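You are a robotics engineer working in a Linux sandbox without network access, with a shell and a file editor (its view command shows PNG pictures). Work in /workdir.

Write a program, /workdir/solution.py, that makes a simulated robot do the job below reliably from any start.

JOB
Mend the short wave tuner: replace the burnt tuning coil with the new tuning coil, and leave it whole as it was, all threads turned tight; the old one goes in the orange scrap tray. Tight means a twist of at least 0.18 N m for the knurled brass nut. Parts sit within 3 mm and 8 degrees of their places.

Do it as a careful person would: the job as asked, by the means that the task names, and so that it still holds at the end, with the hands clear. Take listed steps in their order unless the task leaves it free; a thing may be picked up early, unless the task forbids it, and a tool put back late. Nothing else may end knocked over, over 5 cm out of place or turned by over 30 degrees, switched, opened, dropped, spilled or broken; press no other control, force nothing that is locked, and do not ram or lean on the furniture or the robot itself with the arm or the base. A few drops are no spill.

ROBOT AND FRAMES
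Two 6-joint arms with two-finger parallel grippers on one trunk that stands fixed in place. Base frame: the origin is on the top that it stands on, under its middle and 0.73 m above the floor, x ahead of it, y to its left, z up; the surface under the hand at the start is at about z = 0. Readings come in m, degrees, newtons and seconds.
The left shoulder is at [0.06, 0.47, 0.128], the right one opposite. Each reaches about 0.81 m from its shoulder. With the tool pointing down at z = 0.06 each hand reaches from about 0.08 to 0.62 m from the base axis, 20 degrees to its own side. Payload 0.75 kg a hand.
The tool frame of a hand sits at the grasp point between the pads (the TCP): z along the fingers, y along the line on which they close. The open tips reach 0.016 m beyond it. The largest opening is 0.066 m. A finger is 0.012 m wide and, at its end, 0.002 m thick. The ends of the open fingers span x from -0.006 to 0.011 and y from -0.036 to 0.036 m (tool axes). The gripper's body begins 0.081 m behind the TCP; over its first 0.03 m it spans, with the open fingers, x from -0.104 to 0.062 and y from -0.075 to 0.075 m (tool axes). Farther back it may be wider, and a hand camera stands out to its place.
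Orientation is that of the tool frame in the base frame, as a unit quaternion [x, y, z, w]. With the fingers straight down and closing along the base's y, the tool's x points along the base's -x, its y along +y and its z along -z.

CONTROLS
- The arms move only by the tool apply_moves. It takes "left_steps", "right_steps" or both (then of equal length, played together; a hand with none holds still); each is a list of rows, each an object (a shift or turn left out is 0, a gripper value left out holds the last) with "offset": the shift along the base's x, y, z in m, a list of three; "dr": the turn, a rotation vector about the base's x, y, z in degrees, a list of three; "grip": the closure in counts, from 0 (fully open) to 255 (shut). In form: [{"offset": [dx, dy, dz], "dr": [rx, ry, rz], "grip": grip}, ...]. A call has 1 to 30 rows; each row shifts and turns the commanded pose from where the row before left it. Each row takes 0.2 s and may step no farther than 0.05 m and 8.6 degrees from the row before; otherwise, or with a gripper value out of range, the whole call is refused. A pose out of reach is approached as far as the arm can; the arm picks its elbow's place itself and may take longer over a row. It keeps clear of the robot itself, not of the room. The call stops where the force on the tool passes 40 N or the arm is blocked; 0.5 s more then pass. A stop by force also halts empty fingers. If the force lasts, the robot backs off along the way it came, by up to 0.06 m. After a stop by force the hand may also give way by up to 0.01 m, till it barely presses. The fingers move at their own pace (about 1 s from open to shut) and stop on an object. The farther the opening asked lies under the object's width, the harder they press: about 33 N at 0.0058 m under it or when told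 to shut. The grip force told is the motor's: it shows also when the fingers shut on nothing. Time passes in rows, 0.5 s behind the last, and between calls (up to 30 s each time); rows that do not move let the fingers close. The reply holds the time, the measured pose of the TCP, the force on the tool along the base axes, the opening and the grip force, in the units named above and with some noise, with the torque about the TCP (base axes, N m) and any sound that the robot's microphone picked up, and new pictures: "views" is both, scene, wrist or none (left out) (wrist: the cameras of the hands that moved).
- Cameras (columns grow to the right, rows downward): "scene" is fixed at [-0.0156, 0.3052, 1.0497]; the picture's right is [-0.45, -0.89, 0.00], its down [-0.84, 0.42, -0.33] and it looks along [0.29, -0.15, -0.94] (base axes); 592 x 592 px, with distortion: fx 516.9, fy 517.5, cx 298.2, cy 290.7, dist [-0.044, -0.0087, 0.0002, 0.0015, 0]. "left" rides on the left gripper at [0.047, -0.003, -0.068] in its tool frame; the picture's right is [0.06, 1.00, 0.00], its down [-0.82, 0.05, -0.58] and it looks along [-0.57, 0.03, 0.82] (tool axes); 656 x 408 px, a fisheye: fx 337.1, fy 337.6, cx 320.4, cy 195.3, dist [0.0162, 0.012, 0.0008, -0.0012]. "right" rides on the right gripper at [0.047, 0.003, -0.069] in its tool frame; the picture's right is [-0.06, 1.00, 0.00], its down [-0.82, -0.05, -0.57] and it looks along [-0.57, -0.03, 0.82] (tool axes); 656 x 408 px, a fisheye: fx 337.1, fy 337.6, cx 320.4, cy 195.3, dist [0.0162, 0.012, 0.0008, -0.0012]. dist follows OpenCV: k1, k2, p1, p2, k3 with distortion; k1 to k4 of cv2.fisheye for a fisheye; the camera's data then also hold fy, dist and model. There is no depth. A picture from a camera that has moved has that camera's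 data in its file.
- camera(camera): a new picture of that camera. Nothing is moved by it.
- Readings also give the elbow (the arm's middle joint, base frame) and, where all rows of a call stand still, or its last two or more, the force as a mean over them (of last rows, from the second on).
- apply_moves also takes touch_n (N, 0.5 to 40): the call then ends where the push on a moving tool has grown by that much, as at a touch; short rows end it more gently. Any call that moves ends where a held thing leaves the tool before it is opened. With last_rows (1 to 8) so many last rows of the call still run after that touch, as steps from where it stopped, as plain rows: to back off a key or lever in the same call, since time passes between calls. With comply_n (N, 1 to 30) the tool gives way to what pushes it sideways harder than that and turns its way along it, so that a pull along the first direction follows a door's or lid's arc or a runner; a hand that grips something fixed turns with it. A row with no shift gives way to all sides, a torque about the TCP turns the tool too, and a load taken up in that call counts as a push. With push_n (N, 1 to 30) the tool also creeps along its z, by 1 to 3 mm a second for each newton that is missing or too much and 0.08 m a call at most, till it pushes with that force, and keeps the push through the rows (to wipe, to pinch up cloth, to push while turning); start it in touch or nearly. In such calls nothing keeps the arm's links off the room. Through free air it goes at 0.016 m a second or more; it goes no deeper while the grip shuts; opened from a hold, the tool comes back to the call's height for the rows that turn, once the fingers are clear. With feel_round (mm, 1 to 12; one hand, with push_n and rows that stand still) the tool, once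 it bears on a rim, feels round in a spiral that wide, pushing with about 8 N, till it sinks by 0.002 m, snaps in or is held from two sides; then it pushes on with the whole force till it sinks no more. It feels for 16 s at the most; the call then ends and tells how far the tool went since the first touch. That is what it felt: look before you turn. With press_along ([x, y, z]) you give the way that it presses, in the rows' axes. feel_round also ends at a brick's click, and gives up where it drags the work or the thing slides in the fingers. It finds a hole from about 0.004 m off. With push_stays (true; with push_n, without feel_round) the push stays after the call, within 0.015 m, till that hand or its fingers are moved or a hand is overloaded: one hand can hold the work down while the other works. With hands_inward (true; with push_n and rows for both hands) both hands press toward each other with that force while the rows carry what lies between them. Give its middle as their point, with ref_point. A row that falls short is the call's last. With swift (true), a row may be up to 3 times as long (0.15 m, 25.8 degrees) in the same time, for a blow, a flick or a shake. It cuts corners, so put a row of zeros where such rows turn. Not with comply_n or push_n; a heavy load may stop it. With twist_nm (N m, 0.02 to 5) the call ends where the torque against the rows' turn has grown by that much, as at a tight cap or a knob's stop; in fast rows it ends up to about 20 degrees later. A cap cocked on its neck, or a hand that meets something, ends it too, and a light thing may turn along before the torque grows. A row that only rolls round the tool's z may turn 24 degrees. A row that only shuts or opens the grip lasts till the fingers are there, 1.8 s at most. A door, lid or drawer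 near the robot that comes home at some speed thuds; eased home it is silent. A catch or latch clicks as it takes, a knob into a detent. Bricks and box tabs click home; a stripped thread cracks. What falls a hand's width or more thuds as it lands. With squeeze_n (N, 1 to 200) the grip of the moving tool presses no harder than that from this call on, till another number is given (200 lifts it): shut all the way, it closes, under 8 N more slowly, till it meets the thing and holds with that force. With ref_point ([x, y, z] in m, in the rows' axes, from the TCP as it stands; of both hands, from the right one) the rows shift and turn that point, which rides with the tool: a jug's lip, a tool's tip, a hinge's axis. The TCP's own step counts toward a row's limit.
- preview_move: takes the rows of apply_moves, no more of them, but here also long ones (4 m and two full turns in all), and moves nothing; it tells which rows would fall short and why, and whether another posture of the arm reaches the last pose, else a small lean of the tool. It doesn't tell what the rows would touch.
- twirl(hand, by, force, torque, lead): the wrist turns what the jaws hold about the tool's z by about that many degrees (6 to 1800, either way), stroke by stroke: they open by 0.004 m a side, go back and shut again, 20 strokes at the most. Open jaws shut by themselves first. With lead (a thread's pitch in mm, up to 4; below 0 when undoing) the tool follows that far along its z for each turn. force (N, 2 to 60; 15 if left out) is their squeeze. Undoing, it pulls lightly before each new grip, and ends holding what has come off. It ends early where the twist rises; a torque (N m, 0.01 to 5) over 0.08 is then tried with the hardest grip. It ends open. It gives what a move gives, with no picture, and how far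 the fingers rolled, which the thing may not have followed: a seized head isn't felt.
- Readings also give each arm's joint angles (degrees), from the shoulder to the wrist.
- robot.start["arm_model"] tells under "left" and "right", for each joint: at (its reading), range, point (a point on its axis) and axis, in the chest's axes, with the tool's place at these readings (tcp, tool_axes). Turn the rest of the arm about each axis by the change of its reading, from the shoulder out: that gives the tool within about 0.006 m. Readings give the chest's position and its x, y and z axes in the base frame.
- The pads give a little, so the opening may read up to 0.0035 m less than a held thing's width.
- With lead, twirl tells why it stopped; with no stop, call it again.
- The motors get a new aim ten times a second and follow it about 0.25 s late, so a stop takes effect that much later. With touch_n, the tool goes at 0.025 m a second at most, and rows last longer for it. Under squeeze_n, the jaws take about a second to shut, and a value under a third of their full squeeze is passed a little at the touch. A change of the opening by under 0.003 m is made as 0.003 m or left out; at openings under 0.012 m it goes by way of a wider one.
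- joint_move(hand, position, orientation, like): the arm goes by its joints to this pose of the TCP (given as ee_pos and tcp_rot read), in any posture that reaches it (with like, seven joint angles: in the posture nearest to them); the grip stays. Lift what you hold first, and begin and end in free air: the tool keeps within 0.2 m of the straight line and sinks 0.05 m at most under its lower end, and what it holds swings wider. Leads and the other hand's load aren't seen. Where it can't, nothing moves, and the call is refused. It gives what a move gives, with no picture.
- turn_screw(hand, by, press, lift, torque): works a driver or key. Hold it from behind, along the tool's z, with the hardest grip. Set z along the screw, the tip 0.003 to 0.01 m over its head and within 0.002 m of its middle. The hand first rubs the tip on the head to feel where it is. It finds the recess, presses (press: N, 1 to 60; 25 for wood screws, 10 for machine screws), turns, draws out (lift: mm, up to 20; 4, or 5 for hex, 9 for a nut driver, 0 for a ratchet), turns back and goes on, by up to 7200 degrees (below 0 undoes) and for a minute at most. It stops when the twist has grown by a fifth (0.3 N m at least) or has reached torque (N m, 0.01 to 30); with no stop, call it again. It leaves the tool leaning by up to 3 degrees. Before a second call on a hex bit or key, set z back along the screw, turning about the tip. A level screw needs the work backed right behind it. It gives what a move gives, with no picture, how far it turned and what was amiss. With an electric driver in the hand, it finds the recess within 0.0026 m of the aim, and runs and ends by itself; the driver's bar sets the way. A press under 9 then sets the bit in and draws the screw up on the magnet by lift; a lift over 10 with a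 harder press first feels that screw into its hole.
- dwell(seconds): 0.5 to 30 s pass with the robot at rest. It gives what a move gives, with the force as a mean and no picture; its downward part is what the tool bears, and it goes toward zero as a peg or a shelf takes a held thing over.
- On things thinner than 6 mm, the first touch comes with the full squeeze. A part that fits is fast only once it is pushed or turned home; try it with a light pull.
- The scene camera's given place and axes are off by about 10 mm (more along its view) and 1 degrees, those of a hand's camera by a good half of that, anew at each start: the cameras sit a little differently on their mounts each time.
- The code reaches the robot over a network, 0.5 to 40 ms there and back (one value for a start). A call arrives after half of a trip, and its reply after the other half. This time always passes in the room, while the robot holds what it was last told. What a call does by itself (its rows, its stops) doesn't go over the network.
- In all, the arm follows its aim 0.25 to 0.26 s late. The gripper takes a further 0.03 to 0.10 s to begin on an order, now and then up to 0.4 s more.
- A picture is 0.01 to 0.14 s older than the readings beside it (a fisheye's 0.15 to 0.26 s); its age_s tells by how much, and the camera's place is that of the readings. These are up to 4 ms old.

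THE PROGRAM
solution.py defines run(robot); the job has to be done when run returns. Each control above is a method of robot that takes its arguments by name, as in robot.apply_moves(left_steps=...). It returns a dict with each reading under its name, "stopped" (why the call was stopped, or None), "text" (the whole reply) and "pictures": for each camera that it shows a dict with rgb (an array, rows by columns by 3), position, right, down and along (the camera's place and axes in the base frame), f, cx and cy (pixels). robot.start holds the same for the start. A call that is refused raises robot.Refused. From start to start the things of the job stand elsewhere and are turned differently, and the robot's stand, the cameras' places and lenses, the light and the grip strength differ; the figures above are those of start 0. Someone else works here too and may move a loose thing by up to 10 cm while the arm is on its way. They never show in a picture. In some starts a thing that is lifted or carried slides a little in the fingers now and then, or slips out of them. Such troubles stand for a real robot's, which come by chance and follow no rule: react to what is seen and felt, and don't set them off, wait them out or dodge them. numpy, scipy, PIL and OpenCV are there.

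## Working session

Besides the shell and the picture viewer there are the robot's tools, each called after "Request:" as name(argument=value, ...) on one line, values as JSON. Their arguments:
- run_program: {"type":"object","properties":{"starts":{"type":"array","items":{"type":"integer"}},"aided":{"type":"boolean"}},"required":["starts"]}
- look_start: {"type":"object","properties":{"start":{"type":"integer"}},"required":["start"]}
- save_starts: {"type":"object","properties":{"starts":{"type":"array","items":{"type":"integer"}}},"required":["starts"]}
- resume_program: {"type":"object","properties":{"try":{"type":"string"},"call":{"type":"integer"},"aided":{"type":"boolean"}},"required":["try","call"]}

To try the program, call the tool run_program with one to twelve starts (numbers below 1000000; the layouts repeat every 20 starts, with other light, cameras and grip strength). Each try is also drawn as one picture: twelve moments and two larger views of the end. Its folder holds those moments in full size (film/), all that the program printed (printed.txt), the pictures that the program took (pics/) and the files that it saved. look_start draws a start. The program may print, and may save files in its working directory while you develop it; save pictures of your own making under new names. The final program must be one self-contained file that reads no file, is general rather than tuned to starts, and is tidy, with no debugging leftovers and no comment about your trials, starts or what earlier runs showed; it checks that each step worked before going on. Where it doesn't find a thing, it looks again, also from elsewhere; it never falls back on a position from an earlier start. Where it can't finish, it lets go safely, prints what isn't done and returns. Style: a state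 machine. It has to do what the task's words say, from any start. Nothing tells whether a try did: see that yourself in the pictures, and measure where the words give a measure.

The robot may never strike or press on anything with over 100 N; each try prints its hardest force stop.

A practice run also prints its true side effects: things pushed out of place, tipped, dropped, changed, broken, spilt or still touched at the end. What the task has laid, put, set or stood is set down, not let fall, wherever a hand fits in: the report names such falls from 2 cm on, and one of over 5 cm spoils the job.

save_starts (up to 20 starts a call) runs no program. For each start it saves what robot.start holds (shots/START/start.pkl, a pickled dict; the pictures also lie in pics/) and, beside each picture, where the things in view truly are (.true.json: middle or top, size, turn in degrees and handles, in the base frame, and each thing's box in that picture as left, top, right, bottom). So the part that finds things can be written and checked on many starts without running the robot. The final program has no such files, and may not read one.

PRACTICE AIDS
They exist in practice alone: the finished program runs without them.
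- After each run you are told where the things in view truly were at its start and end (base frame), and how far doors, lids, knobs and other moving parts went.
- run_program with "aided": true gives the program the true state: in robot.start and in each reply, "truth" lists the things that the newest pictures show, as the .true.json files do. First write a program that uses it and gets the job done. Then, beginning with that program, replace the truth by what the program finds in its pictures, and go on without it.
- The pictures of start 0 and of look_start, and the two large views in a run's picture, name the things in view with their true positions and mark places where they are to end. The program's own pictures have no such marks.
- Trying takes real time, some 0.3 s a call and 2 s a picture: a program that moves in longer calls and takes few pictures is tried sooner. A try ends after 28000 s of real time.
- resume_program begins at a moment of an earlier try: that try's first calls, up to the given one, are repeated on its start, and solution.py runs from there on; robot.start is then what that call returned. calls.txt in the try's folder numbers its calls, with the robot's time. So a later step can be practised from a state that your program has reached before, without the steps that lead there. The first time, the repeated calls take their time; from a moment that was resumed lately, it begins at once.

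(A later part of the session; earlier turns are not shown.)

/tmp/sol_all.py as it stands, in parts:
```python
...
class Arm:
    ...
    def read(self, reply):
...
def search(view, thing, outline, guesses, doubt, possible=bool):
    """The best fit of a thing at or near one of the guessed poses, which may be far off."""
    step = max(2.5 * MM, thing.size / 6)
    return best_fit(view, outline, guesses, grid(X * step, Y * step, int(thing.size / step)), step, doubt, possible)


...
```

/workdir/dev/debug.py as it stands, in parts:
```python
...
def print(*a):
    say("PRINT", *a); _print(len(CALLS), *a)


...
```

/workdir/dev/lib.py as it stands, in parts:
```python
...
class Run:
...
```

Request:
run_program(starts=[100,9,113,108,129,128,119,107], aided=true)

```text
start 100: the program ran to its end; ended at 941 s after 809 calls; force stops 0; side effects: none; picture: runs/032_start100/film.png
truly, at the start (base frame, m): screening can middle [0.345, 0.06, 0.092], turned -90.0 degrees; new tuning coil middle [0.284, 0.272, 0.026], turned -174.0 degrees; knurled brass nut middle [0.345, 0.06, 0.134], turned -90.0 degrees; orange scrap tray top [0.345, -0.18, 0.014], turned -90.0 degrees; tuner case middle [0.345, 0.1, 0.076], turned -90.0 degrees; orange scrap tray middle [0.345, -0.18, 0.025], turned -90.0 degrees; tuner repair board middle [0.365, 0.1, 0.01], turned -90.0 degrees; tuner leaflet middle [0.645, 0.328, 0.133], turned -90.0 degrees; blue antistatic t-shirt middle [0.635, -0.018, 0.049], its own corners (two of the hem, then the upper outer ends) [[0.543, -0.026, 0.01], [0.645, 0.002, 0.007], [0.554, -0.146, 0.017], [0.567, 0.042, 0.006]], the middle of its top edge [0.743, -0.049, 0.01], 12% lying open; washing basket middle [0.643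, -0.04, 0.06], turned -90.0 degrees; black measuring lead middle [0.461, 0.572, 0.002]; yellow measuring lead middle [0.462, -0.372, 0.002]
truly, at the end (base frame, m): screening can middle [0.345, 0.059, 0.092], turned -49.0 degrees; knurled brass nut middle [0.345, 0.059, 0.134], turned -93.0 degrees; burnt tuning coil middle [0.346, -0.182, 0.03], turned 2.0 degrees; orange scrap tray top [0.345, -0.181, 0.014], turned -90.0 degrees; blue measuring lead middle [0.461, -0.425, 0.002]; yellow measuring lead middle [0.462, -0.372, 0.002]; orange scrap tray middle [0.345, -0.181, 0.025], turned -90.0 degrees; black measuring lead middle [0.461, 0.572, 0.002]; tuner case middle [0.345, 0.099, 0.076], turned -90.0 degrees; red measuring lead middle [0.461, 0.625, 0.002]; blue test plug middle [0.592, -0.411, 0.007], turned -90.0 degrees; yellow test plug middle [0.592, -0.386, 0.007], turned -90.0 degrees; blue test plug middle [0.592, -0.439, 0.007], turned -90.0 degrees; yellow test plug middle [0.592, -0.358, 0.007], turned -90.0 degrees; tuner repair board middle [0.365, 0.099, 0.01], turned -90.0 degrees; tuner leaflet middle [0.645, 0.328, 0.133], turned -90.0 degrees
801 The nut took 0.29 N m after 6.0 turns.
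809 The tuner is mended.

start 9: the program ran to its end; ended at 927 s after 806 calls; force stops 0; side effects: none; picture: runs/032_start9/film.png
truly, at the start (base frame, m): screening can middle [0.345, -0.04, 0.092], turned -90.0 degrees; new tuning coil middle [0.389, 0.214, 0.026], turned 176.0 degrees; knurled brass nut middle [0.345, -0.04, 0.134], turned -90.0 degrees; orange scrap tray top [0.345, -0.28, 0.014], turned -90.0 degrees; tuner case middle [0.345, 0.0, 0.076], turned -90.0 degrees; tuner repair board middle [0.365, 0.0, 0.01], turned -90.0 degrees; orange scrap tray middle [0.345, -0.28, 0.025], turned -90.0 degrees; tuner leaflet middle [0.645, 0.228, 0.133], turned -90.0 degrees; blue antistatic t-shirt middle [0.635, -0.118, 0.049], its own corners (two of the hem, then the upper outer ends) [[0.543, -0.126, 0.01], [0.645, -0.098, 0.007], [0.554, -0.246, 0.017], [0.567, -0.058, 0.006]], the middle of its top edge [0.743, -0.149, 0.01], 12% lying open
truly, at the end (base frame, m): screening can middle [0.344, -0.041, 0.092], turned -88.0 degrees; new tuning coil middle [0.345, -0.041, 0.088], turned 89.0 degrees; knurled brass nut middle [0.345, -0.041, 0.134], turned -148.0 degrees; burnt tuning coil middle [0.34, -0.28, 0.03], turned 179.0 degrees; orange scrap tray top [0.345, -0.281, 0.014], turned -90.0 degrees; orange scrap tray middle [0.345, -0.281, 0.025], turned -90.0 degrees; black measuring lead middle [0.461, 0.472, 0.002]; yellow measuring lead middle [0.462, -0.472, 0.002]; red measuring lead middle [0.461, 0.525, 0.002]; blue measuring lead middle [0.461, -0.525, 0.002]; black test plug middle [0.592, 0.458, 0.007], turned -90.0 degrees; yellow test plug middle [0.592, -0.458, 0.007], turned -90.0 degrees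; black test plug middle [0.592, 0.486, 0.007], turned -90.0 degrees; yellow test plug middle [0.592, -0.486, 0.007], turned -90.0 degrees; red test plug middle [0.592, 0.511, 0.007], turned -90.0 degrees; blue test plug middle [0.592, -0.511, 0.007], turned -90.0 degrees
353 Trouble in putting the can back: the can is not where it was
798 The nut took 0.30 N m after 6.1 turns.
806 The tuner is mended.

start 113: the program ran to its end; ended at 913 s after 807 calls; force stops 0; side effects: none; picture: runs/032_start113/film.png
truly, at the start (base frame, m): screening can middle [0.345, -0.04, 0.092], turned -90.0 degrees; new tuning coil middle [0.363, 0.301, 0.026], turned -174.0 degrees; knurled brass nut middle [0.345, -0.04, 0.134], turned -90.0 degrees; orange scrap tray top [0.345, -0.28, 0.014], turned -90.0 degrees; tuner case middle [0.345, 0.0, 0.076], turned -90.0 degrees; tuner repair board middle [0.365, 0.0, 0.01], turned -90.0 degrees; orange scrap tray middle [0.345, -0.28, 0.025], turned -90.0 degrees; tuner leaflet middle [0.645, 0.228, 0.133], turned -90.0 degrees; blue antistatic t-shirt middle [0.635, -0.118, 0.049], its own corners (two of the hem, then the upper outer ends) [[0.543, -0.126, 0.01], [0.645, -0.098, 0.007], [0.554, -0.246, 0.017], [0.567, -0.058, 0.006]], the middle of its top edge [0.743, -0.149, 0.01], 12% lying open; washing basket middle [0.643, -0.14, 0.06], turned -90.0 degrees
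truly, at the end (base frame, m): screening can middle [0.345, -0.041, 0.092], turned -80.0 degrees; new tuning coil middle [0.345, -0.041, 0.088], turned 89.0 degrees; knurled brass nut middle [0.345, -0.041, 0.134], turned -163.0 degrees; burnt tuning coil middle [0.339, -0.283, 0.03], turned 0.0 degrees; orange scrap tray top [0.345, -0.281, 0.014], turned -90.0 degrees; orange scrap tray middle [0.345, -0.281, 0.025], turned -90.0 degrees; black measuring lead middle [0.461, 0.472, 0.002]; yellow measuring lead middle [0.462, -0.472, 0.002]; blue measuring lead middle [0.461, -0.525, 0.002]; red measuring lead middle [0.461, 0.525, 0.002]; black test plug middle [0.592, 0.458, 0.007], turned -90.0 degrees; yellow test plug middle [0.592, -0.458, 0.007], turned -90.0 degrees; black test plug middle [0.592, 0.486, 0.007], turned -90.0 degrees; yellow test plug middle [0.592, -0.486, 0.007], turned -90.0 degrees; red test plug middle [0.592, 0.511, 0.007], turned -90.0 degrees; blue test plug middle [0.592, -0.511, 0.007], turned -90.0 degrees
378 Trouble in putting the can back: the can is not where it was
799 The nut took 0.30 N m after 6.1 turns.
807 The tuner is mended.

start 108: the program ran to its end; ended at 901 s after 791 calls; force stops 0; side effects: none; picture: runs/032_start108/film.png
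truly, at the start (base frame, m): screening can middle [0.345, 0.06, 0.092], turned -90.0 degrees; new tuning coil middle [0.306, 0.268, 0.026], turned 177.0 degrees; knurled brass nut middle [0.345, 0.06, 0.134], turned -90.0 degrees; orange scrap tray top [0.345, -0.18, 0.014], turned -90.0 degrees; tuner case middle [0.345, 0.1, 0.076], turned -90.0 degrees; orange scrap tray middle [0.345, -0.18, 0.025], turned -90.0 degrees; tuner repair board middle [0.365, 0.1, 0.01], turned -90.0 degrees; tuner leaflet middle [0.645, 0.328, 0.133], turned -90.0 degrees; blue antistatic t-shirt middle [0.635, -0.018, 0.049], its own corners (two of the hem, then the upper outer ends) [[0.543, -0.026, 0.01], [0.645, 0.002, 0.007], [0.554, -0.146, 0.017], [0.567, 0.042, 0.006]], the middle of its top edge [0.743, -0.049, 0.01], 12% lying open; washing basket middle [0.643, -0.04, 0.06], turned -90.0 degrees; yellow measuring lead middle [0.462, -0.372, 0.002]
truly, at the end (base frame, m): screening can middle [0.344, 0.059, 0.092], turned -89.0 degrees; knurled brass nut middle [0.345, 0.059, 0.134], turned -47.0 degrees; burnt tuning coil middle [0.347, -0.179, 0.03], turned 180.0 degrees; orange scrap tray top [0.345, -0.181, 0.014], turned -90.0 degrees; blue measuring lead middle [0.461, -0.425, 0.002]; yellow measuring lead middle [0.462, -0.372, 0.002]; orange scrap tray middle [0.345, -0.181, 0.025], turned -90.0 degrees; black measuring lead middle [0.461, 0.572, 0.002]; tuner case middle [0.345, 0.099, 0.076], turned -90.0 degrees; red measuring lead middle [0.461, 0.625, 0.002]; blue test plug middle [0.592, -0.411, 0.007], turned -90.0 degrees; yellow test plug middle [0.592, -0.386, 0.007], turned -90.0 degrees; blue test plug middle [0.592, -0.439, 0.007], turned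 -90.0 degrees; yellow test plug middle [0.592, -0.358, 0.007], turned -90.0 degrees; tuner repair board middle [0.365, 0.099, 0.01], turned -90.0 degrees; tuner leaflet middle [0.645, 0.328, 0.133], turned -90.0 degrees
255 Trouble in putting the new coil on the rod: the new coil is not where it was
783 The nut took 0.30 N m after 6.1 turns.
791 The tuner is mended.

start 129: the program ran to its end; ended at 886 s after 769 calls; force stops 0; side effects: none; picture: runs/032_start129/film.png
truly, at the start (base frame, m): screening can middle [0.345, -0.04, 0.092], turned -90.0 degrees; new tuning coil middle [0.389, 0.214, 0.026], turned 176.0 degrees; knurled brass nut middle [0.345, -0.04, 0.134], turned -90.0 degrees; orange scrap tray top [0.345, -0.28, 0.014], turned -90.0 degrees; tuner case middle [0.345, 0.0, 0.076], turned -90.0 degrees; orange scrap tray middle [0.345, -0.28, 0.025], turned -90.0 degrees; tuner repair board middle [0.365, 0.0, 0.01], turned -90.0 degrees; blue antistatic t-shirt middle [0.635, -0.118, 0.049], its own corners (two of the hem, then the upper outer ends) [[0.543, -0.126, 0.01], [0.645, -0.098, 0.007], [0.554, -0.246, 0.017], [0.567, -0.058, 0.006]], the middle of its top edge [0.743, -0.149, 0.01], 12% lying open; washing basket middle [0.643, -0.14, 0.06], turned -90.0 degrees; yellow measuring lead middle [0.462, -0.472, 0.002]; tuner leaflet middle [0.645, 0.228, 0.133], turned -90.0 degrees
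truly, at the end (base frame, m): screening can middle [0.345, -0.041, 0.092], turned -90.0 degrees; new tuning coil middle [0.345, -0.041, 0.088], turned 89.0 degrees; knurled brass nut middle [0.345, -0.041, 0.134], turned -90.0 degrees; burnt tuning coil middle [0.337, -0.282, 0.03], turned 0.0 degrees; orange scrap tray top [0.345, -0.28, 0.014], turned -90.0 degrees; orange scrap tray middle [0.345, -0.28, 0.025], turned -90.0 degrees; black measuring lead middle [0.461, 0.472, 0.002]; yellow measuring lead middle [0.462, -0.472, 0.002]; red measuring lead middle [0.461, 0.525, 0.002]; blue measuring lead middle [0.461, -0.525, 0.002]; black test plug middle [0.592, 0.458, 0.007], turned -90.0 degrees; yellow test plug middle [0.592, -0.458, 0.007], turned -90.0 degrees; black test plug middle [0.592, 0.486, 0.007], turned -90.0 degrees; yellow test plug middle [0.592, -0.486, 0.007], turned -90.0 degrees; red test plug middle [0.592, 0.511, 0.007], turned -90.0 degrees; blue test plug middle [0.592, -0.511, 0.007], turned -90.0 degrees
761 The nut took 0.30 N m after 6.0 turns.
769 The tuner is mended.

start 128: the program ran to its end; ended at 925 s after 800 calls; force stops 0; side effects: none; picture: runs/032_start128/film.png
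truly, at the start (base frame, m): screening can middle [0.345, 0.06, 0.092], turned -90.0 degrees; new tuning coil middle [0.306, 0.268, 0.026], turned 177.0 degrees; knurled brass nut middle [0.345, 0.06, 0.134], turned -90.0 degrees; orange scrap tray top [0.345, -0.18, 0.014], turned -90.0 degrees; tuner case middle [0.345, 0.1, 0.076], turned -90.0 degrees; orange scrap tray middle [0.345, -0.18, 0.025], turned -90.0 degrees; tuner repair board middle [0.365, 0.1, 0.01], turned -90.0 degrees; tuner leaflet middle [0.645, 0.328, 0.133], turned -90.0 degrees; blue antistatic t-shirt middle [0.635, -0.018, 0.049], its own corners (two of the hem, then the upper outer ends) [[0.543, -0.026, 0.01], [0.645, 0.002, 0.007], [0.554, -0.146, 0.017], [0.567, 0.042, 0.006]], the middle of its top edge [0.743, -0.049, 0.01], 12% lying open; black measuring lead middle [0.461, 0.572, 0.002]; washing basket middle [0.643, -0.04, 0.06], turned -90.0 degrees; yellow measuring lead middle [0.462, -0.372, 0.002]
truly, at the end (base frame, m): screening can middle [0.345, 0.059, 0.092], turned -27.0 degrees; knurled brass nut middle [0.345, 0.059, 0.134], turned -65.0 degrees; burnt tuning coil middle [0.344, -0.179, 0.03], turned 0.0 degrees; orange scrap tray top [0.345, -0.181, 0.014], turned -90.0 degrees; blue measuring lead middle [0.461, -0.425, 0.002]; yellow measuring lead middle [0.462, -0.372, 0.002]; orange scrap tray middle [0.345, -0.181, 0.025], turned -90.0 degrees; black measuring lead middle [0.461, 0.572, 0.002]; tuner case middle [0.345, 0.099, 0.076], turned -90.0 degrees; red measuring lead middle [0.461, 0.625, 0.002]; blue test plug middle [0.592, -0.411, 0.007], turned -90.0 degrees; yellow test plug middle [0.592, -0.386, 0.007], turned -90.0 degrees; tuner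 repair board middle [0.365, 0.099, 0.01], turned -90.0 degrees; blue test plug middle [0.592, -0.439, 0.007], turned -90.0 degrees; yellow test plug middle [0.592, -0.358, 0.007], turned -90.0 degrees; tuner leaflet middle [0.645, 0.328, 0.133], turned -90.0 degrees
792 The nut took 0.31 N m after 6.0 turns.
800 The tuner is mended.

start 119: the program ran to its end; ended at 913 s after 796 calls; force stops 0; side effects: none; picture: runs/032_start119/film.png
truly, at the start (base frame, m): screening can middle [0.345, -0.09, 0.092], turned -90.0 degrees; new tuning coil middle [0.364, 0.26, 0.026], turned 175.0 degrees; knurled brass nut middle [0.345, -0.09, 0.134], turned -90.0 degrees; orange scrap tray top [0.345, -0.33, 0.014], turned -90.0 degrees; tuner case middle [0.345, -0.05, 0.076], turned -90.0 degrees; tuner repair board middle [0.365, -0.05, 0.01], turned -90.0 degrees; orange scrap tray middle [0.345, -0.33, 0.025], turned -90.0 degrees; tuner leaflet middle [0.645, 0.178, 0.133], turned -90.0 degrees; blue antistatic t-shirt middle [0.635, -0.168, 0.049], its own corners (two of the hem, then the upper outer ends) [[0.543, -0.176, 0.01], [0.645, -0.148, 0.007], [0.554, -0.296, 0.017], [0.567, -0.108, 0.006]], the middle of its top edge [0.743, -0.199, 0.01], 12% lying open; washing basket middle [0.643, -0.19, 0.06], turned -90.0 degrees
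truly, at the end (base frame, m): screening can middle [0.344, -0.09, 0.092], turned -91.0 degrees; new tuning coil middle [0.345, -0.091, 0.088], turned 90.0 degrees; knurled brass nut middle [0.345, -0.091, 0.134], turned -107.0 degrees; burnt tuning coil middle [0.347, -0.332, 0.03], turned 0.0 degrees; orange scrap tray top [0.345, -0.331, 0.014], turned -90.0 degrees; orange scrap tray middle [0.345, -0.331, 0.025], turned -90.0 degrees; black measuring lead middle [0.461, 0.422, 0.002]; red measuring lead middle [0.461, 0.475, 0.002]; yellow measuring lead middle [0.462, -0.522, 0.002]; blue measuring lead middle [0.461, -0.575, 0.002]; black test plug middle [0.592, 0.408, 0.007], turned -90.0 degrees; black test plug middle [0.592, 0.436, 0.007], turned -90.0 degrees; red test plug middle [0.592, 0.461, 0.007], turned -90.0 degrees; red test plug middle [0.592, 0.489, 0.007], turned -90.0 degrees; yellow test plug middle [0.592, -0.508, 0.007], turned -90.0 degrees; tuner case middle [0.345, -0.051, 0.076], turned -90.0 degrees
410 Trouble in putting the nut on the rod: the nut is not where it was
788 The nut took 0.32 N m after 6.1 turns.
796 The tuner is mended.

start 107: the program ran to its end; ended at 943 s after 809 calls; force stops 0; side effects: none; picture: runs/032_start107/film.png
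truly, at the start (base frame, m): screening can middle [0.345, 0.01, 0.092], turned -90.0 degrees; new tuning coil middle [0.346, 0.378, 0.026], turned 179.0 degrees; knurled brass nut middle [0.345, 0.01, 0.134], turned -90.0 degrees; orange scrap tray top [0.345, -0.23, 0.014], turned -90.0 degrees; tuner case middle [0.345, 0.05, 0.076], turned -90.0 degrees; orange scrap tray middle [0.345, -0.23, 0.025], turned -90.0 degrees; tuner repair board middle [0.365, 0.05, 0.01], turned -90.0 degrees; blue antistatic t-shirt middle [0.635, -0.067, 0.049], its own corners (two of the hem, then the upper outer ends) [[0.543, -0.076, 0.01], [0.645, -0.048, 0.007], [0.554, -0.196, 0.017], [0.567, -0.008, 0.006]], the middle of its top edge [0.743, -0.099, 0.01], 12% lying open; tuner leaflet middle [0.645, 0.278, 0.133], turned -90.0 degrees; washing basket middle [0.643, -0.09, 0.06], turned -90.0 degrees; yellow measuring lead middle [0.462, -0.422, 0.002]
truly, at the end (base frame, m): screening can middle [0.344, 0.011, 0.092], turned -95.0 degrees; knurled brass nut middle [0.344, 0.01, 0.135], turned 8.0 degrees; burnt tuning coil middle [0.344, -0.233, 0.03], turned 1.0 degrees; orange scrap tray top [0.345, -0.23, 0.014], turned -90.0 degrees; orange scrap tray middle [0.345, -0.23, 0.025], turned -90.0 degrees; yellow measuring lead middle [0.462, -0.422, 0.002]; blue measuring lead middle [0.461, -0.475, 0.002]; black measuring lead middle [0.461, 0.522, 0.002]; red measuring lead middle [0.461, 0.575, 0.002]; yellow test plug middle [0.592, -0.408, 0.007], turned -90.0 degrees; yellow test plug middle [0.592, -0.436, 0.007], turned -90.0 degrees; blue test plug middle [0.592, -0.461, 0.007], turned -90.0 degrees; blue test plug middle [0.592, -0.489, 0.007], turned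 -90.0 degrees; black test plug middle [0.592, 0.508, 0.007], turned -90.0 degrees; tuner case middle [0.344, 0.05, 0.076], turned -90.0 degrees; black test plug middle [0.592, 0.536, 0.007], turned -90.0 degrees
277 Trouble in putting the new coil on the rod: the new coil has left the fingers
801 The nut took 0.28 N m after 5.7 turns.
809 The tuner is mended.
```

```bash
cd /workdir
cd dev; cat > t_yaw.py <<'E'
"""true yaw/height of a part over a run"""
from lib import *
for run in sys.argv[2:]:
    r=Run(run); out=[]; last=None
    for rec in r.views:
        t=[x for x in rec['truth'] or [] if x['name']==sys.argv[1] and 'centre' in x]
        if t:
            cur=(round(t[0].get('yaw',t[0].get('turn',0))),t[0]['tilt'],round(t[0]['centre'][2]*1e3))
            if cur!=last: out.append(f"{rec['call']}:{cur}")
            last=cur
    print(run,' '.join(out))
print(t[0])
E
python3 t_yaw.py "screening can" 032_start100 032_start128 032_start113; grep -n "STATE\|plan" ../runs/032_start128/log.txt | cut -c1-110 | sed -n 1,60p
```

```text
032_start100 1:(-90, 0, 92) 175:(-90, 1, 190) 178:(-90, 0, 90) 188:(-89, 0, 46) 386:(-89, 0, 92) 389:(-90, 0, 191) 393:(-90, 0, 110) 401:(-90, 0, 102) 410:(-90, 0, 92) 651:(-87, 0, 92) 695:(-81, 0, 92) 740:(-72, 0, 92) 783:(-49, 0, 92)
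032_start128 1:(-90, 0, 92) 173:(-90, 1, 190) 176:(-90, 0, 92) 189:(-90, 0, 46) 366:(-90, 1, 92) 369:(-91, 1, 191) 373:(-91, 0, 109) 387:(-91, 1, 100) 397:(-91, 0, 92) 563:(-79, 0, 92) 604:(-78, 0, 92) 645:(-76, 0, 92) 688:(-67, 0, 92) 771:(-27, 0, 92)
032_start113 1:(-90, 0, 92) 181:(-89, 0, 194) 184:(-90, 0, 90) 193:(-90, 0, 46) 378:(-89, 0, 46) 398:(-89, 0, 90) 401:(-89, 0, 192) 405:(-89, 1, 110) 417:(-90, 1, 100) 425:(-91, 0, 92) 695:(-90, 0, 92) 775:(-80, 0, 92)
{'name': 'screening can', 'centre': [0.345, -0.041, 0.092], 'size': [0.052, 0.053, 0.072], 'yaw': -80.0, 'tilt': 0, 'foot_top_z': [0.056, 0.128]}
1:   0 STATE survey
24:  29 STATE take_off_nut
28:  32 plan nut ('left', 0, array([56.3, 29.7, 62.8, -2.5, 87.2, -2.6]))
110: 151 STATE take_off_nut
114: 155 STATE take_off_can
118: 158 plan can ('left', 0, array([56.4, 30.6, 68. , -2.5, 81.3, -2.6]))
133: 185 STATE take_off_can
137: 189 STATE unplug_burnt_coil
156: 219 STATE scrap_burnt_coil
163: 229 plan burnt coil ('right', -55, array([ 75. ,  35.7,  78.1, -60.6,  54.6, -83.9]))
178: 259 STATE scrap_burnt_coil
183: 263 STATE lay_on_new_coil
188: 267 plan new coil ('left', 55, array([ 67.5,   6.3, 134.1, -55.3,  51.8, -20. ]))
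205: 304 STATE lay_on_new_coil
209: 308 STATE plug_new_coil
213: 311 plan new coil ('left', 0, array([56.5, 31. , 67.5, -2.7, 81.6, -2.5]))
234: 339 STATE put_on_can
239: 343 plan can ('left', 0, array([71.9, 51.5, 39.4, -2.6, 89.3, 12.8]))
259: 394 STATE put_on_can
263: 397 STATE lay_on_nut
266: 400 plan nut ('left', 0, array([ 74.4,  11.7, 117.9,  -3.5,  51.5, -29.5]))
290: 455 STATE lay_on_nut
294: 459 STATE tighten_nut
295: 459 plan nut ('left', 0, array([56.5, 30.2, 61.2, -2.7, 88.6, -2.6]))
616: 795 STATE check_work
```

```bash
cd /workdir/dev; ./L 032_start107 268 300 170; echo ...; ./L 032_start107 762 809 150
```

```text
 271   settle 4 [-0.6  0.3 -0.1  0.9  0.1  0.4]
 272 gripped l w 31.2 up 0.1 tw 0.05 load [-29.7 363.2  26.6]
 276   feel 7.0 True 4 l w 31.2 up -2.4 tw -0.02 load [-27.9 363.3  33. ]
 277 !! ['stopped in row 6 (left hand): the held thing left the tool; the commanded pose is now the measured one']
 277 PRINT Trouble in putting the new coil on the rod: the new coil has left the fingers
 277 STATE recover
 280   reset aim [-0.1 -0.2 -0.5  0.2  0.3 -0.6]
 283   see coil stand 29/0.88 [342.3 289.7  -0. ]  
 283   see new coil 124/0.91 [301.8 363.1  26.4]  err [-1.1  1.6  0.2] tilt 90/90
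 283 STATE lay_on_new_coil
 286   see coil stand 31/0.84 [342.  290.1  -0. ]  
 286   see new coil 124/0.93 [301.5 363.5  26.5]  err [-1.4  2.   0.2] tilt 90/90
 286 plan new coil ('left', -62, array([ 36.7,  -9.5, 147.8, -41.2,  30.5,  86.3]))
 290   see new coil 135/0.88 [301.7 367.5  26.3]  err [-1.3  6.2  0.2] tilt 90/90
 292   settle 1 [ 0.2  0.6 -0.6  0.9 -0.4  0.6]
 293 gripped l w 31.5 up 2.5 tw -0.03 load [-43.  355.   26.6]
 297   feel 7.0 True 4 l w 31.5 up -1.4 tw 0.01 load [-42.4 354.7  32.9]
 300   hold True 4 99/0.77 change [-0.1 -0.3  1.6 -0.3 -1.8 -0.7] err [-1.8  6.1 -0. ] tilt 91/90
...
 762   roll 9.0 l w 25.2 up 3.9 tw 0.05 load [ -0.   -0.2 142. ]
 763   roll 9.0 l w 25.2 up 5.3 tw 0.07 load [ -0.1  -0.1 141.9]
 764   roll 9.0 l w 25.2 up 5.0 tw 0.10 load [ -0.2  -0.1 141.9]
 765   roll 9.0 l w 25.2 up 3.8 tw 0.00 load [ -0.2   0.1 141.9]
 766   roll 9.0 l w 25.2 up -0.0 tw 0.08 load [ -0.2   0.2 141.9]
 767   roll 9.0 l w 25.2 up -0.2 tw 0.05 load [ -0.1   0.4 141.8]
 768   roll 9.0 l w 25.2 up 0.0 tw 0.03 load [ -0.2   0.5 141.8]
 769   roll 9.0 l w 25.2 up 0.6 tw 0.11 load [ -0.    0.7 141.8]
 770   roll 8.6 l w 25.2 up 0.4 tw 0.07 load [  0.    0.8 141.8]
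 771   roll 9.0 l w 25.2 up -0.2 tw 0.07 load [  0.1   0.9 141.8]
 772   roll 9.0 l w 25.2 up 0.7 tw 0.06 load [  0.1   1.  141.7]
 773   roll 9.0 l w 25.2 up 1.7 tw 0.06 load [  0.2   1.  141.7]
 774   roll 9.0 l w 25.2 up -0.1 tw 0.06 load [  0.3   1.  141.7]
 775   roll 9.0 l w 25.2 up -0.0 tw 0.06 load [  0.5   1.2 141.7]
 776   roll 9.0 l w 25.2 up -0.4 tw 0.08 load [  0.6   1.2 141.6]
 777   roll 9.0 l w 25.2 up -0.2 tw 0.10 load [  0.7   1.2 141.6]
 778   roll 9.0 l w 25.2 up -0.5 tw 0.06 load [  0.9   1.2 141.6]
 779   roll 9.0 l w 25.2 up 0.4 tw 0.09 load [  1.    1.1 141.6]
 780   roll 9.0 l w 25.2 up 0.6 tw 0.06 load [  1.1   1.1 141.5]
 781   roll 9.0 l w 25.2 up -0.4 tw 0.08 load [  1.2   1.  141.5]
 782   roll 9.0 l w 25.2 up 1.4 tw 0.03 load [  1.2   1.  141.4]
 783   roll 9.0 l w 25.2 up 4.1 tw 0.06 load [  1.3   0.8 141.4]
 784   roll 9.0 l w 25.2 up -0.2 tw 0.07 load [  1.3   0.7 141.4]
 785   roll 9.0 l w 25.2 up 0.7 tw 0.05 load [  1.4   0.6 141.3]
 786   roll 9.0 l w 25.2 up 1.6 tw 0.07 load [  1.5   0.5 141.4]
 787   roll 9.0 l w 25.2 up 0.1 tw 0.05 load [  1.6   0.3 141.4]
 788   roll 9.0 l w 25.0 up 2.3 tw 0.07 load [  1.7   0.1 141.3]
 789   roll 9.0 l w 25.0 up 0.5 tw 0.08 load [  1.6  -0.1 141.2]
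 790   exert [0. 0. 0.] l w 25.0 up -0.8 tw -0.05 load [  1.5  -0.1 141.4]
 792   roll -291.2 l w 40.0 up 0.7 tw -0.05 tool [  1.8  -0.7 150.4]
 794   tuner True 1 111/0.83 rod moved in view [0.1 0.2 0. ] err [0.9 4.7 0. ] tilt 0/0
 794   see nut 67/0.75 [345.9  14.6 141.6] rod err [1.8 4.4 0.1] tilt 2/0
 795   settle 1 [-0.   0.3  0.  -0.   0.1 -0. ]
 796 gripped l w 24.3 up -0.8 tw 0.08 load [  0.4  -0.2 141.6]
 797   exert [-0. -0. -1.] l w 24.3 up 5.9 tw 0.01 load [  0.5  -0.2 141.6]
 798   roll 3.0 l w 24.3 up 5.1 tw 0.44 load [  0.5  -0.2 141.5]
 799   roll 1.5 l w 24.3 up 5.2 tw 0.19 load [  0.5  -0.3 141.6]
 800   roll 6.2 l w 24.1 up 2.6 tw 0.08 load [  0.4  -0.3 141.6]
 801   roll 9.0 l w 24.1 up 3.5 tw 0.34 load [  0.3  -0.3 141.6]
 801 PRINT The nut took 0.28 N m after 5.7 turns.
 802   exert [0. 0. 0.] l w 24.1 up 0.0 tw 0.04 load [  0.2  -0.3 141.6]
 804 STATE check_work
 808   tuner True 1 145/0.87 rod moved in view [-1.2  0.4 -0.3] err [-0.5  5.2  0. ] tilt 0/0
 808   see nut 87/0.95 [344.5  15.2 142.1] rod err [0.4 5.3 0.6] tilt 1/0
 809 PRINT The tuner is mended.
```

```bash
cd /workdir/dev; cat > t_tight.py <<'E'
import re,sys,glob
for f in sorted(sum([glob.glob(f'/workdir/runs/{p}*/log.txt') for p in sys.argv[1:]],[])):
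    L=open(f).read().split('\n')
    ends=[i for i,l in enumerate(L) if 'The nut took' in l]
    if not ends: continue
    e=ends[-1]; s=max(i for i,l in enumerate(L[:e]) if 'STATE tighten_nut' in l)
    seq=[];H=[];mx=[];cur=[]
    for l in L[s:e]:
        m=re.search(r'roll (\S+) \w w (\S+) up (\S+) tw (\S+) load \[\s*(\S+)\s+(\S+)\s+(\S+)',l)
        if m: seq.append(f"{float(m[1]):.0f}:{m[4]}"); cur.append(float(m[4]))
        if 'gripped' in l: seq.append('|w'+re.search(r' w (\S+)',l)[1]); mx.append(max(cur,default=0)); cur=[]
        m=re.search(r'see nut \S+ \[\s*\S+\s+\S+\s+(\S+?)\s*\]',l)
        if m: H.append(m[1])
    last=[re.search(r'\[\s*\S+\s+\S+\s+(\S+?)\s*\]',l)[1] for l in L[e:] if 'see nut' in l and 'None' not in l]
    print(f.split('/')[-2],L[e].split('took')[1],'H',' '.join(H[-4:]),'end',last,'\n    max',mx[2:],'\n   ',' '.join(seq[-11:]))
E
python3 t_tight.py 029 030 031 032
```

```text
029_start29  0.28 N m after 6.1 turns. H 143.6 143.2 141.9 141.3 end ['140.7'] 
    max [0.1, 0.12, 0.13, 0.1, 0.12, 0.13, 0.16] 
    9:0.06 9:0.08 9:0.06 9:0.11 9:0.05 9:0.05 9:0.13 8:0.23 5:0.35 2:0.38 2:0.36
029_start42  0.29 N m after 6.1 turns. H 143.6 143. 142.6 141.5 end ['141.4'] 
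    max [0.14, 0.11, 0.12, 0.14, 0.13, 0.13, 0.13] 
    9:0.07 9:0.09 9:0.11 9:0.09 9:0.11 9:0.15 8:0.01 9:0.18 7:0.33 2:0.37 2:0.38
029_start43  0.29 N m after 6.2 turns. H 144.5 143.3 142.4 141.6 end ['141.2'] 
    max [0.11, 0.1, 0.11, 0.14, 0.12, 0.14, 0.14] 
    7:0.23 5:0.29 3:0.35 2:0.37 2:0.32 2:0.32 2:0.26 4:0.23 5:0.11 9:0.14 8:0.47
029_start47  0.30 N m after 6.1 turns. H 144.6 143.6 142.4 141.5 end ['142.1'] 
    max [0.11, 0.1, 0.1, 0.12, 0.12, 0.13, 0.1] 
    9:0.10 9:0.05 9:0.03 9:0.03 9:0.06 9:0.07 9:0.11 9:0.27 4:0.32 2:0.37 2:0.39
029_start50  0.28 N m after 6.1 turns. H 143.6 142.8 141.8 140.9 end ['141.3'] 
    max [0.13, 0.11, 0.12, 0.12, 0.11, 0.13, 0.11] 
    9:0.07 9:0.05 9:0.05 9:0.06 9:0.15 8:0.06 9:0.14 8:0.20 6:0.32 2:0.36 2:0.41
029_start52  0.31 N m after 6.1 turns. H 143.8 143. 142.1 141.5 end ['141.7'] 
    max [0.1, 0.12, 0.13, 0.12, 0.13, 0.11, 0.12] 
    9:0.07 9:0.09 9:0.12 9:0.05 9:0.08 9:0.07 9:0.13 8:0.23 5:0.33 2:0.38 2:0.43
029_start55  0.29 N m after 6.0 turns. H 144.6 143.4 142.2 141.7 end ['141.4'] 
    max [0.12, 0.11, 0.11, 0.15, 0.12, 0.11, 0.11] 
    9:0.11 9:0.08 9:0.06 9:0.05 9:0.10 9:0.03 9:0.10 9:0.16 8:0.29 3:0.36 2:0.41
029_start6  0.34 N m after 6.0 turns. H 144.2 143.5 142.9 141.5 end ['140.9'] 
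    max [0.11, 0.14, 0.12, 0.14, 0.12, 0.12, 0.11] 
    9:0.09 9:0.08 9:0.07 9:0.07 9:0.10 9:0.14 8:0.28 4:0.32 2:0.35 2:0.42 2:0.44
030_start61  0.30 N m after 6.1 turns. H 143.8 143.3 142.4 141.4 end ['141.'] 
    max [0.12, 0.12, 0.11, 0.13, 0.13, 0.11, 0.12] 
    9:0.07 9:0.05 9:0.03 9:0.06 9:0.18 7:0.16 8:0.11 9:0.28 4:0.31 3:0.38 2:0.38
030_start63  0.29 N m after 6.1 turns. H 144.2 142.7 142.3 141.2 end ['140.9'] 
    max [0.11, 0.13, 0.11, 0.12, 0.12, 0.12, 0.12] 
    9:0.10 9:0.07 9:0.06 9:0.08 9:0.08 9:0.12 9:0.15 8:0.25 4:0.37 2:0.35 2:0.40
031_start61  0.33 N m after 6.1 turns. H 143.8 143. 142. 141.4 end ['141.7'] 
    max [0.13, 0.12, 0.13, 0.14, 0.13, 0.11, 0.13] 
    9:0.08 9:0.07 9:0.10 9:0.04 9:0.09 9:0.04 9:0.14 8:0.25 4:0.35 2:0.41 2:0.42
031_start63  0.30 N m after 6.1 turns. H 144. 143.3 142.1 141.6 end ['140.7'] 
    max [0.13, 0.11, 0.13, 0.11, 0.09, 0.13, 0.12] 
    9:0.03 9:0.05 9:0.09 9:0.16 8:0.28 3:0.23 5:0.10 9:0.29 3:0.30 3:0.37 2:0.40
032_start100  0.29 N m after 6.0 turns. H 144.1 143. 142.1 141.2 end ['141.9'] 
    max [0.11, 0.13, 0.1, 0.09, 0.1, 0.12, 0.11] 
    9:0.05 9:0.11 9:0.06 9:0.02 9:0.04 9:0.05 9:0.15 8:0.22 5:0.32 2:0.36 2:0.40
032_start107  0.28 N m after 5.7 turns. H 144.1 142.7 142.3 141.6 end ['142.1'] 
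    max [0.13, 0.09, 0.11, 0.11, 0.1, 0.1, 0.11] 
    9:0.07 9:0.05 9:0.07 9:0.05 9:0.07 9:0.08 |w24.3 3:0.44 2:0.19 6:0.08 9:0.34
032_start108  0.30 N m after 6.1 turns. H 143.7 143.1 141.8 141.1 end ['141.2'] 
    max [0.1, 0.12, 0.11, 0.1, 0.11, 0.11, 0.12] 
    9:0.04 9:0.06 9:0.05 9:0.06 9:0.15 8:0.17 7:0.05 9:0.28 3:0.33 2:0.40 2:0.36
032_start113  0.30 N m after 6.1 turns. H 143.9 143.2 142.4 141.5 end ['141.1'] 
    max [0.12, 0.11, 0.12, 0.13, 0.12, 0.11, 0.13] 
    9:0.09 9:0.05 9:0.04 9:0.10 9:0.17 7:0.20 6:0.10 9:0.29 3:0.38 2:0.35 2:0.37
032_start119  0.32 N m after 6.1 turns. H 143.7 143. 142.2 141.4 end ['141.1'] 
    max [0.11, 0.12, 0.11, 0.13, 0.12, 0.14, 0.11] 
    9:0.09 9:0.10 9:0.05 9:0.08 9:0.16 8:0.20 6:0.02 9:0.27 4:0.27 4:0.40 2:0.40
032_start128  0.31 N m after 6.0 turns. H 144.7 143.2 142.4 141.5 end ['141.4'] 
    max [0.13, 0.11, 0.12, 0.13, 0.1, 0.12, 0.1] 
    9:0.09 9:0.07 9:0.11 9:0.11 9:0.08 9:0.06 9:0.14 8:0.23 5:0.33 2:0.39 2:0.46
032_start129  0.30 N m after 6.0 turns. H 144.5 143.1 142.5 141.8 end ['141.4'] 
    max [0.13, 0.12, 0.12, 0.12, 0.1, 0.12, 0.11] 
    9:0.10 9:0.07 9:0.04 9:0.08 9:0.06 9:0.07 9:0.04 9:0.15 8:0.22 6:0.38 2:0.42
032_start9  0.30 N m after 6.1 turns. H 144. 142.7 142.2 141.8 end ['140.8'] 
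    max [0.12, 0.14, 0.11, 0.12, 0.12, 0.1, 0.12] 
    9:0.09 9:0.08 9:0.08 9:0.08 9:0.05 9:0.08 9:0.09 9:0.14 8:0.25 5:0.38 2:0.39
```

```bash
cd /workdir/dev; cat > t_calls.py <<'E'
from lib import *
r=Run(sys.argv[1]); h=sys.argv[2]
for k in range(int(sys.argv[3]),int(sys.argv[4])):
    n,a,x=r.calls[k-1]
    print(k,n[:6],x.get('time_s'),'w',x[h+'_gripper_width'],'gf',x[h+'_grasp_force'],'F',x[h+'_wrist_force'],'T',x[h+'_ft_torque'],'j6',x[h+'_joint angles'][-1],'p',x[h+'_ee_pos'],x.get('heard') or '',x.get('stopped') or '')
E
python3 t_calls.py 032_start107 left 786 804; for r in ../runs/032_*; do echo $(basename $r) $(sed -n '/STATE tighten_nut/,$p' $r/log.txt | grep gripped | awk '{print $5}'); done; python3 t_yaw.py "knurled brass nut" 032_start107 032_start9 | cut -c1-900
```

```text
786 apply_ 914.6 w 0.0252 gf 32.9 F [0.5, -2.4, 1.6] T [-0.09, 0.08, 0.07] j6 -118.7 p [0.3429, 0.0101, 0.145]  
787 apply_ 915.4 w 0.0252 gf 32.7 F [-1.0, 2.7, -0.4] T [-0.21, -0.08, 0.06] j6 -128.1 p [0.3431, 0.0099, 0.145]  
788 apply_ 916.1 w 0.025 gf 32.8 F [2.9, -5.1, 2.4] T [-0.08, 0.04, 0.07] j6 -136.8 p [0.3432, 0.0096, 0.1449]  
789 apply_ 916.9 w 0.025 gf 32.9 F [-0.8, -0.3, 0.2] T [-0.21, 0.04, 0.08] j6 -145.9 p [0.3431, 0.0095, 0.1449]  
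790 apply_ 917.8 w 0.025 gf 33.7 F [1.4, -1.1, -0.9] T [-0.12, -0.01, -0.05] j6 -146.2 p [0.343, 0.0095, 0.145]  
791 apply_ 918.7 w 0.04 gf 0.1 F [-0.1, -0.8, -0.7] T [-0.02, -0.06, 0.03] j6 -146.2 p [0.3428, 0.01, 0.1451]  
792 apply_ 922.2 w 0.04 gf 0.1 F [1.2, -0.7, 0.8] T [0.02, -0.01, -0.05] j6 144.5 p [0.3433, 0.0089, 0.1479]  
793 dwell 923.3 w 0.04 gf 0.2 F [0.8, -0.7, -0.3] T [-0.02, 0.03, -0.06] j6 144.9 p [0.3433, 0.0091, 0.148]  
032_start100 23.5 25.1 24.8 25.3 24.8 25.3 24.6 25.3 23.7
032_start107 23.7 25.2 23.6 25.3 23.8 25.3 24.0 25.2 24.3
032_start108 23.5 25.0 25.3 23.5 25.5 23.8 25.3 23.8 25.3
032_start113 23.7 23.5 25.3 23.9 25.3 24.2 25.3 24.2 25.3
032_start119 23.5 23.8 25.3 23.8 25.3 23.8 25.3 24.0 25.3
032_start128 25.2 25.2 23.8 25.3 23.6 25.3 23.8 25.2 24.1
032_start129 25.3 24.5 25.0 25.4 23.5 25.3 23.8 25.3 23.5
032_start9 25.5 25.1 25.1 25.5 23.6 25.5 23.6 25.1 24.3
032_start107 1:(-90, 0, 134) 51:(-161, 0, 135) 64:(128, 0, 136) 75:(58, 0, 137) 84:(-21, 0, 137) 92:(-92, 0, 138) 102:(-161, 0, 139) 119:(127, 0, 140) 133:(60, 1, 161) 136:(-103, 1, 52) 146:(-103, 0, 7) 438:(-103, 0, 51) 441:(-87, 2, 163) 445:(-87, 1, 149) 474:(-87, 0, 140) 537:(-24, 0, 139) 578:(45, 0, 139) 623:(115, 0, 138) 667:(-179, 0, 137) 708:(-109, 0, 136) 752:(-43, 0, 135) 794:(30, 0, 135) 808:(8, 0, 135)
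032_start9 1:(-90, 0, 134) 56:(-162, 0, 135) 65:(128, 0, 136) 74:(48, 0, 137) 84:(-23, 0, 137) 99:(-94, 0, 138) 112:(-167, 0, 139) 126:(127, 0, 140) 149:(47, 0, 163) 152:(-79, 1, 48) 162:(-79, 0, 7) 425:(-79, 0, 49) 428:(-124, 2, 165) 432:(-123, 1, 152) 448:(-124, 0, 140) 470:(-125, 0, 140) 513:(-64, 0, 140) 557:(17, 0, 139) 602:(85, 0, 138) 643:(156, 0, 137) 685:(-133, 0, 136) 730:(-67, 0, 135) 775:(7, 0, 135) 805:(-148, 0, 134)
{'name': 'knurled brass nut', 'centre': [0.345, -0.041, 0.134], 'size': [0.027, 0.027, 0.013], 'yaw': -148.0, 'tilt': 0, 'foot_top_z': [0.128, 0.141]}Traceback (most recent call last):
  File "/workdir/dev/t_calls.py", line 5, in <module>
    print(k,n[:6],x.get('time_s'),'w',x[h+'_gripper_width'],'gf',x[h+'_grasp_force'],'F',x[h+'_wrist_force'],'T',x[h+'_ft_torque'],'j6',x[h+'_joint angles'][-1],'p',x[h+'_ee_pos'],x.get('heard') or '',x.get('stopped') or '')
                                      ~^^^^^^^^^^^^^^^^^^^^
KeyError: 'left_gripper_width'
```

```bash
cd /workdir/dev; sed -i "s/^    print(k,n/    if n!='camera': print(k,n/" t_calls.py; python3 t_calls.py 032_start107 left 795 805; echo; python3 t_calls.py 032_start9 left 775 801;  grep -n "!!" ../runs/032_start107/log.txt | tail -5; grep -h "!!" ../runs/032_*/log.txt | cut -c6- | sort | uniq -c | sort -rn | head
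```

```text
795 apply_ 924.6 w 0.04 gf 0.0 F [2.8, -4.5, 0.9] T [0.0, -0.03, 0.05] j6 144.6 p [0.342, 0.0094, 0.1461]  
796 apply_ 925.5 w 0.0243 gf 33.1 F [6.3, -6.0, -0.3] T [0.06, 0.17, 0.07] j6 144.6 p [0.342, 0.0096, 0.1424]  
797 apply_ 926.8 w 0.0243 gf 33.4 F [4.4, -6.1, 6.7] T [0.18, 0.33, 0.0] j6 144.5 p [0.3421, 0.0096, 0.1423]  
798 apply_ 927.5 w 0.0243 gf 32.9 F [2.8, -5.7, 5.4] T [-0.19, 0.39, 0.43] j6 142.6 p [0.342, 0.0096, 0.1423]  
799 apply_ 928.2 w 0.0243 gf 32.9 F [3.4, -4.7, 5.1] T [-0.21, 0.09, 0.19] j6 140.7 p [0.342, 0.0095, 0.1424]  
800 apply_ 929.0 w 0.0241 gf 32.9 F [1.7, -4.0, 2.6] T [-0.06, -0.04, 0.08] j6 134.4 p [0.342, 0.0096, 0.1424]  
801 apply_ 929.7 w 0.0241 gf 32.6 F [2.2, -4.1, 3.1] T [-0.37, 0.08, 0.35] j6 125.8 p [0.3419, 0.0095, 0.1424]  
802 apply_ 930.6 w 0.0241 gf 32.7 F [-1.9, 1.7, -0.8] T [-0.34, -0.22, 0.05] j6 125.7 p [0.3418, 0.0096, 0.1424]  
803 apply_ 931.5 w 0.0402 gf 0.1 F [-1.5, 2.3, -1.7] T [-0.05, -0.02, 0.01] j6 125.7 p [0.3415, 0.0099, 0.1434]  
804 apply_ 932.8 w 0.0402 gf 0.0 F [-4.4, 6.8, -2.6] T [-0.02, -0.04, -0.05] j6 125.7 p [0.3408, 0.0104, 0.1724]  

776 apply_ 898.8 w 0.0475 gf 0.0 F [-0.3, -0.6, 0.0] T [0.02, -0.04, 0.02] j6 1.5 p [0.2783, 0.4079, 0.2008]  
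777 apply_ 900.0 w 0.0475 gf 0.1 F [-0.7, 0.2, -0.5] T [0.02, -0.01, 0.02] j6 1.5 p [0.2783, 0.4079, 0.2008]  
778 apply_ 900.9 w 0.0475 gf 0.0 F [0.4, 0.5, -0.1] T [-0.01, 0.02, 0.01] j6 1.5 p [0.2783, 0.4079, 0.2008]  
779 apply_ 902.2 w 0.0475 gf 0.0 F [0.4, -0.7, -0.1] T [-0.02, 0.04, 0.0] j6 1.5 p [0.2783, 0.4079, 0.2008]  
780 apply_ 902.9 w 0.0475 gf 0.0 F [0.0, -0.2, 0.2] T [-0.05, 0.04, 0.01] j6 1.5 p [0.2783, 0.4079, 0.2008]  
781 apply_ 903.7 w 0.0475 gf 0.1 F [0.3, -0.2, 0.0] T [-0.04, -0.03, 0.01] j6 1.5 p [0.2783, 0.4079, 0.2008]  
782 apply_ 904.4 w 0.0475 gf 0.0 F [0.1, -0.9, -0.4] T [-0.01, -0.03, 0.01] j6 1.5 p [0.2783, 0.4079, 0.2008]  
783 apply_ 905.1 w 0.0475 gf 0.1 F [-0.1, 0.6, -0.8] T [-0.03, 0.0, -0.01] j6 1.5 p [0.2783, 0.4079, 0.2008]  
784 apply_ 905.8 w 0.0475 gf 0.1 F [-0.4, 0.2, -0.5] T [-0.03, 0.02, 0.0] j6 1.5 p [0.2783, 0.4079, 0.2008]  
785 apply_ 906.6 w 0.0475 gf 0.1 F [-0.3, 0.4, -0.5] T [0.03, -0.02, 0.0] j6 1.5 p [0.2783, 0.4079, 0.2008]  
786 apply_ 907.3 w 0.0475 gf 0.0 F [1.4, -0.8, 1.2] T [-0.01, 0.0, -0.03] j6 1.5 p [0.2783, 0.4079, 0.2008]  
787 apply_ 908.0 w 0.0475 gf 0.1 F [1.0, -0.7, -0.2] T [0.0, 0.0, 0.0] j6 1.5 p [0.2783, 0.4079, 0.2008]  
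788 apply_ 908.8 w 0.0475 gf 0.1 F [0.0, 0.3, 0.6] T [0.02, -0.02, 0.01] j6 1.5 p [0.2783, 0.4079, 0.2008]  
789 apply_ 909.6 w 0.0475 gf 0.0 F [0.3, 0.4, -0.7] T [-0.01, 0.03, 0.0] j6 1.5 p [0.2783, 0.4079, 0.2008]  
790 apply_ 910.3 w 0.0475 gf 0.1 F [-0.9, 0.0, 0.2] T [-0.01, 0.0, -0.01] j6 1.5 p [0.2783, 0.4079, 0.2008]  
791 apply_ 911.0 w 0.0475 gf 0.0 F [0.3, -0.1, 0.1] T [0.02, 0.0, 0.0] j6 1.5 p [0.2783, 0.4079, 0.2008]  
792 apply_ 911.7 w 0.0475 gf 0.0 F [-0.1, -0.1, 0.4] T [0.0, -0.02, -0.02] j6 1.5 p [0.2783, 0.4079, 0.2008]  
793 apply_ 912.5 w 0.0475 gf 0.0 F [0.3, -0.5, -0.2] T [-0.04, 0.01, -0.02] j6 1.5 p [0.2783, 0.4079, 0.2008]  
794 apply_ 913.2 w 0.0475 gf 0.1 F [0.4, 0.1, 0.3] T [0.01, -0.02, 0.01] j6 1.5 p [0.2783, 0.4079, 0.2008]  
795 apply_ 913.9 w 0.0475 gf 0.1 F [0.4, 0.0, -0.7] T [0.01, 0.04, -0.02] j6 1.5 p [0.2783, 0.4079, 0.2008]  
796 apply_ 914.8 w 0.0475 gf 0.1 F [-0.4, -0.2, 1.4] T [-0.01, -0.03, 0.02] j6 1.5 p [0.2783, 0.4079, 0.2008]  
797 apply_ 915.5 w 0.0475 gf 0.2 F [-0.2, 0.2, -0.2] T [0.0, 0.02, -0.03] j6 1.5 p [0.2783, 0.4079, 0.2008]  
798 apply_ 916.3 w 0.0475 gf 0.0 F [-0.2, 0.2, -0.2] T [0.0, -0.01, -0.03] j6 1.5 p [0.2783, 0.4079, 0.2008]  
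799 apply_ 917.2 w 0.0475 gf 0.1 F [0.3, -0.1, 0.4] T [-0.01, -0.02, 0.01] j6 1.5 p [0.2783, 0.4079, 0.2008]  
800 apply_ 918.3 w 0.0475 gf 0.1 F [0.5, 0.0, 0.0] T [-0.01, 0.01, 0.04] j6 1.5 p [0.2783, 0.4079, 0.2008]  
149: 209 !! ['heard: pop']
189: 277 !! ['stopped in row 6 (left hand): the held thing left the tool; the commanded pose is now the measured one']
249: 366 !! ['heard: snap']
      8 !! ['heard: snap']
      8 !! ['heard: pop']
      1 !! ['stopped in row 6 (left hand): the held thing left the tool; the commanded pose is now the measured one']
```

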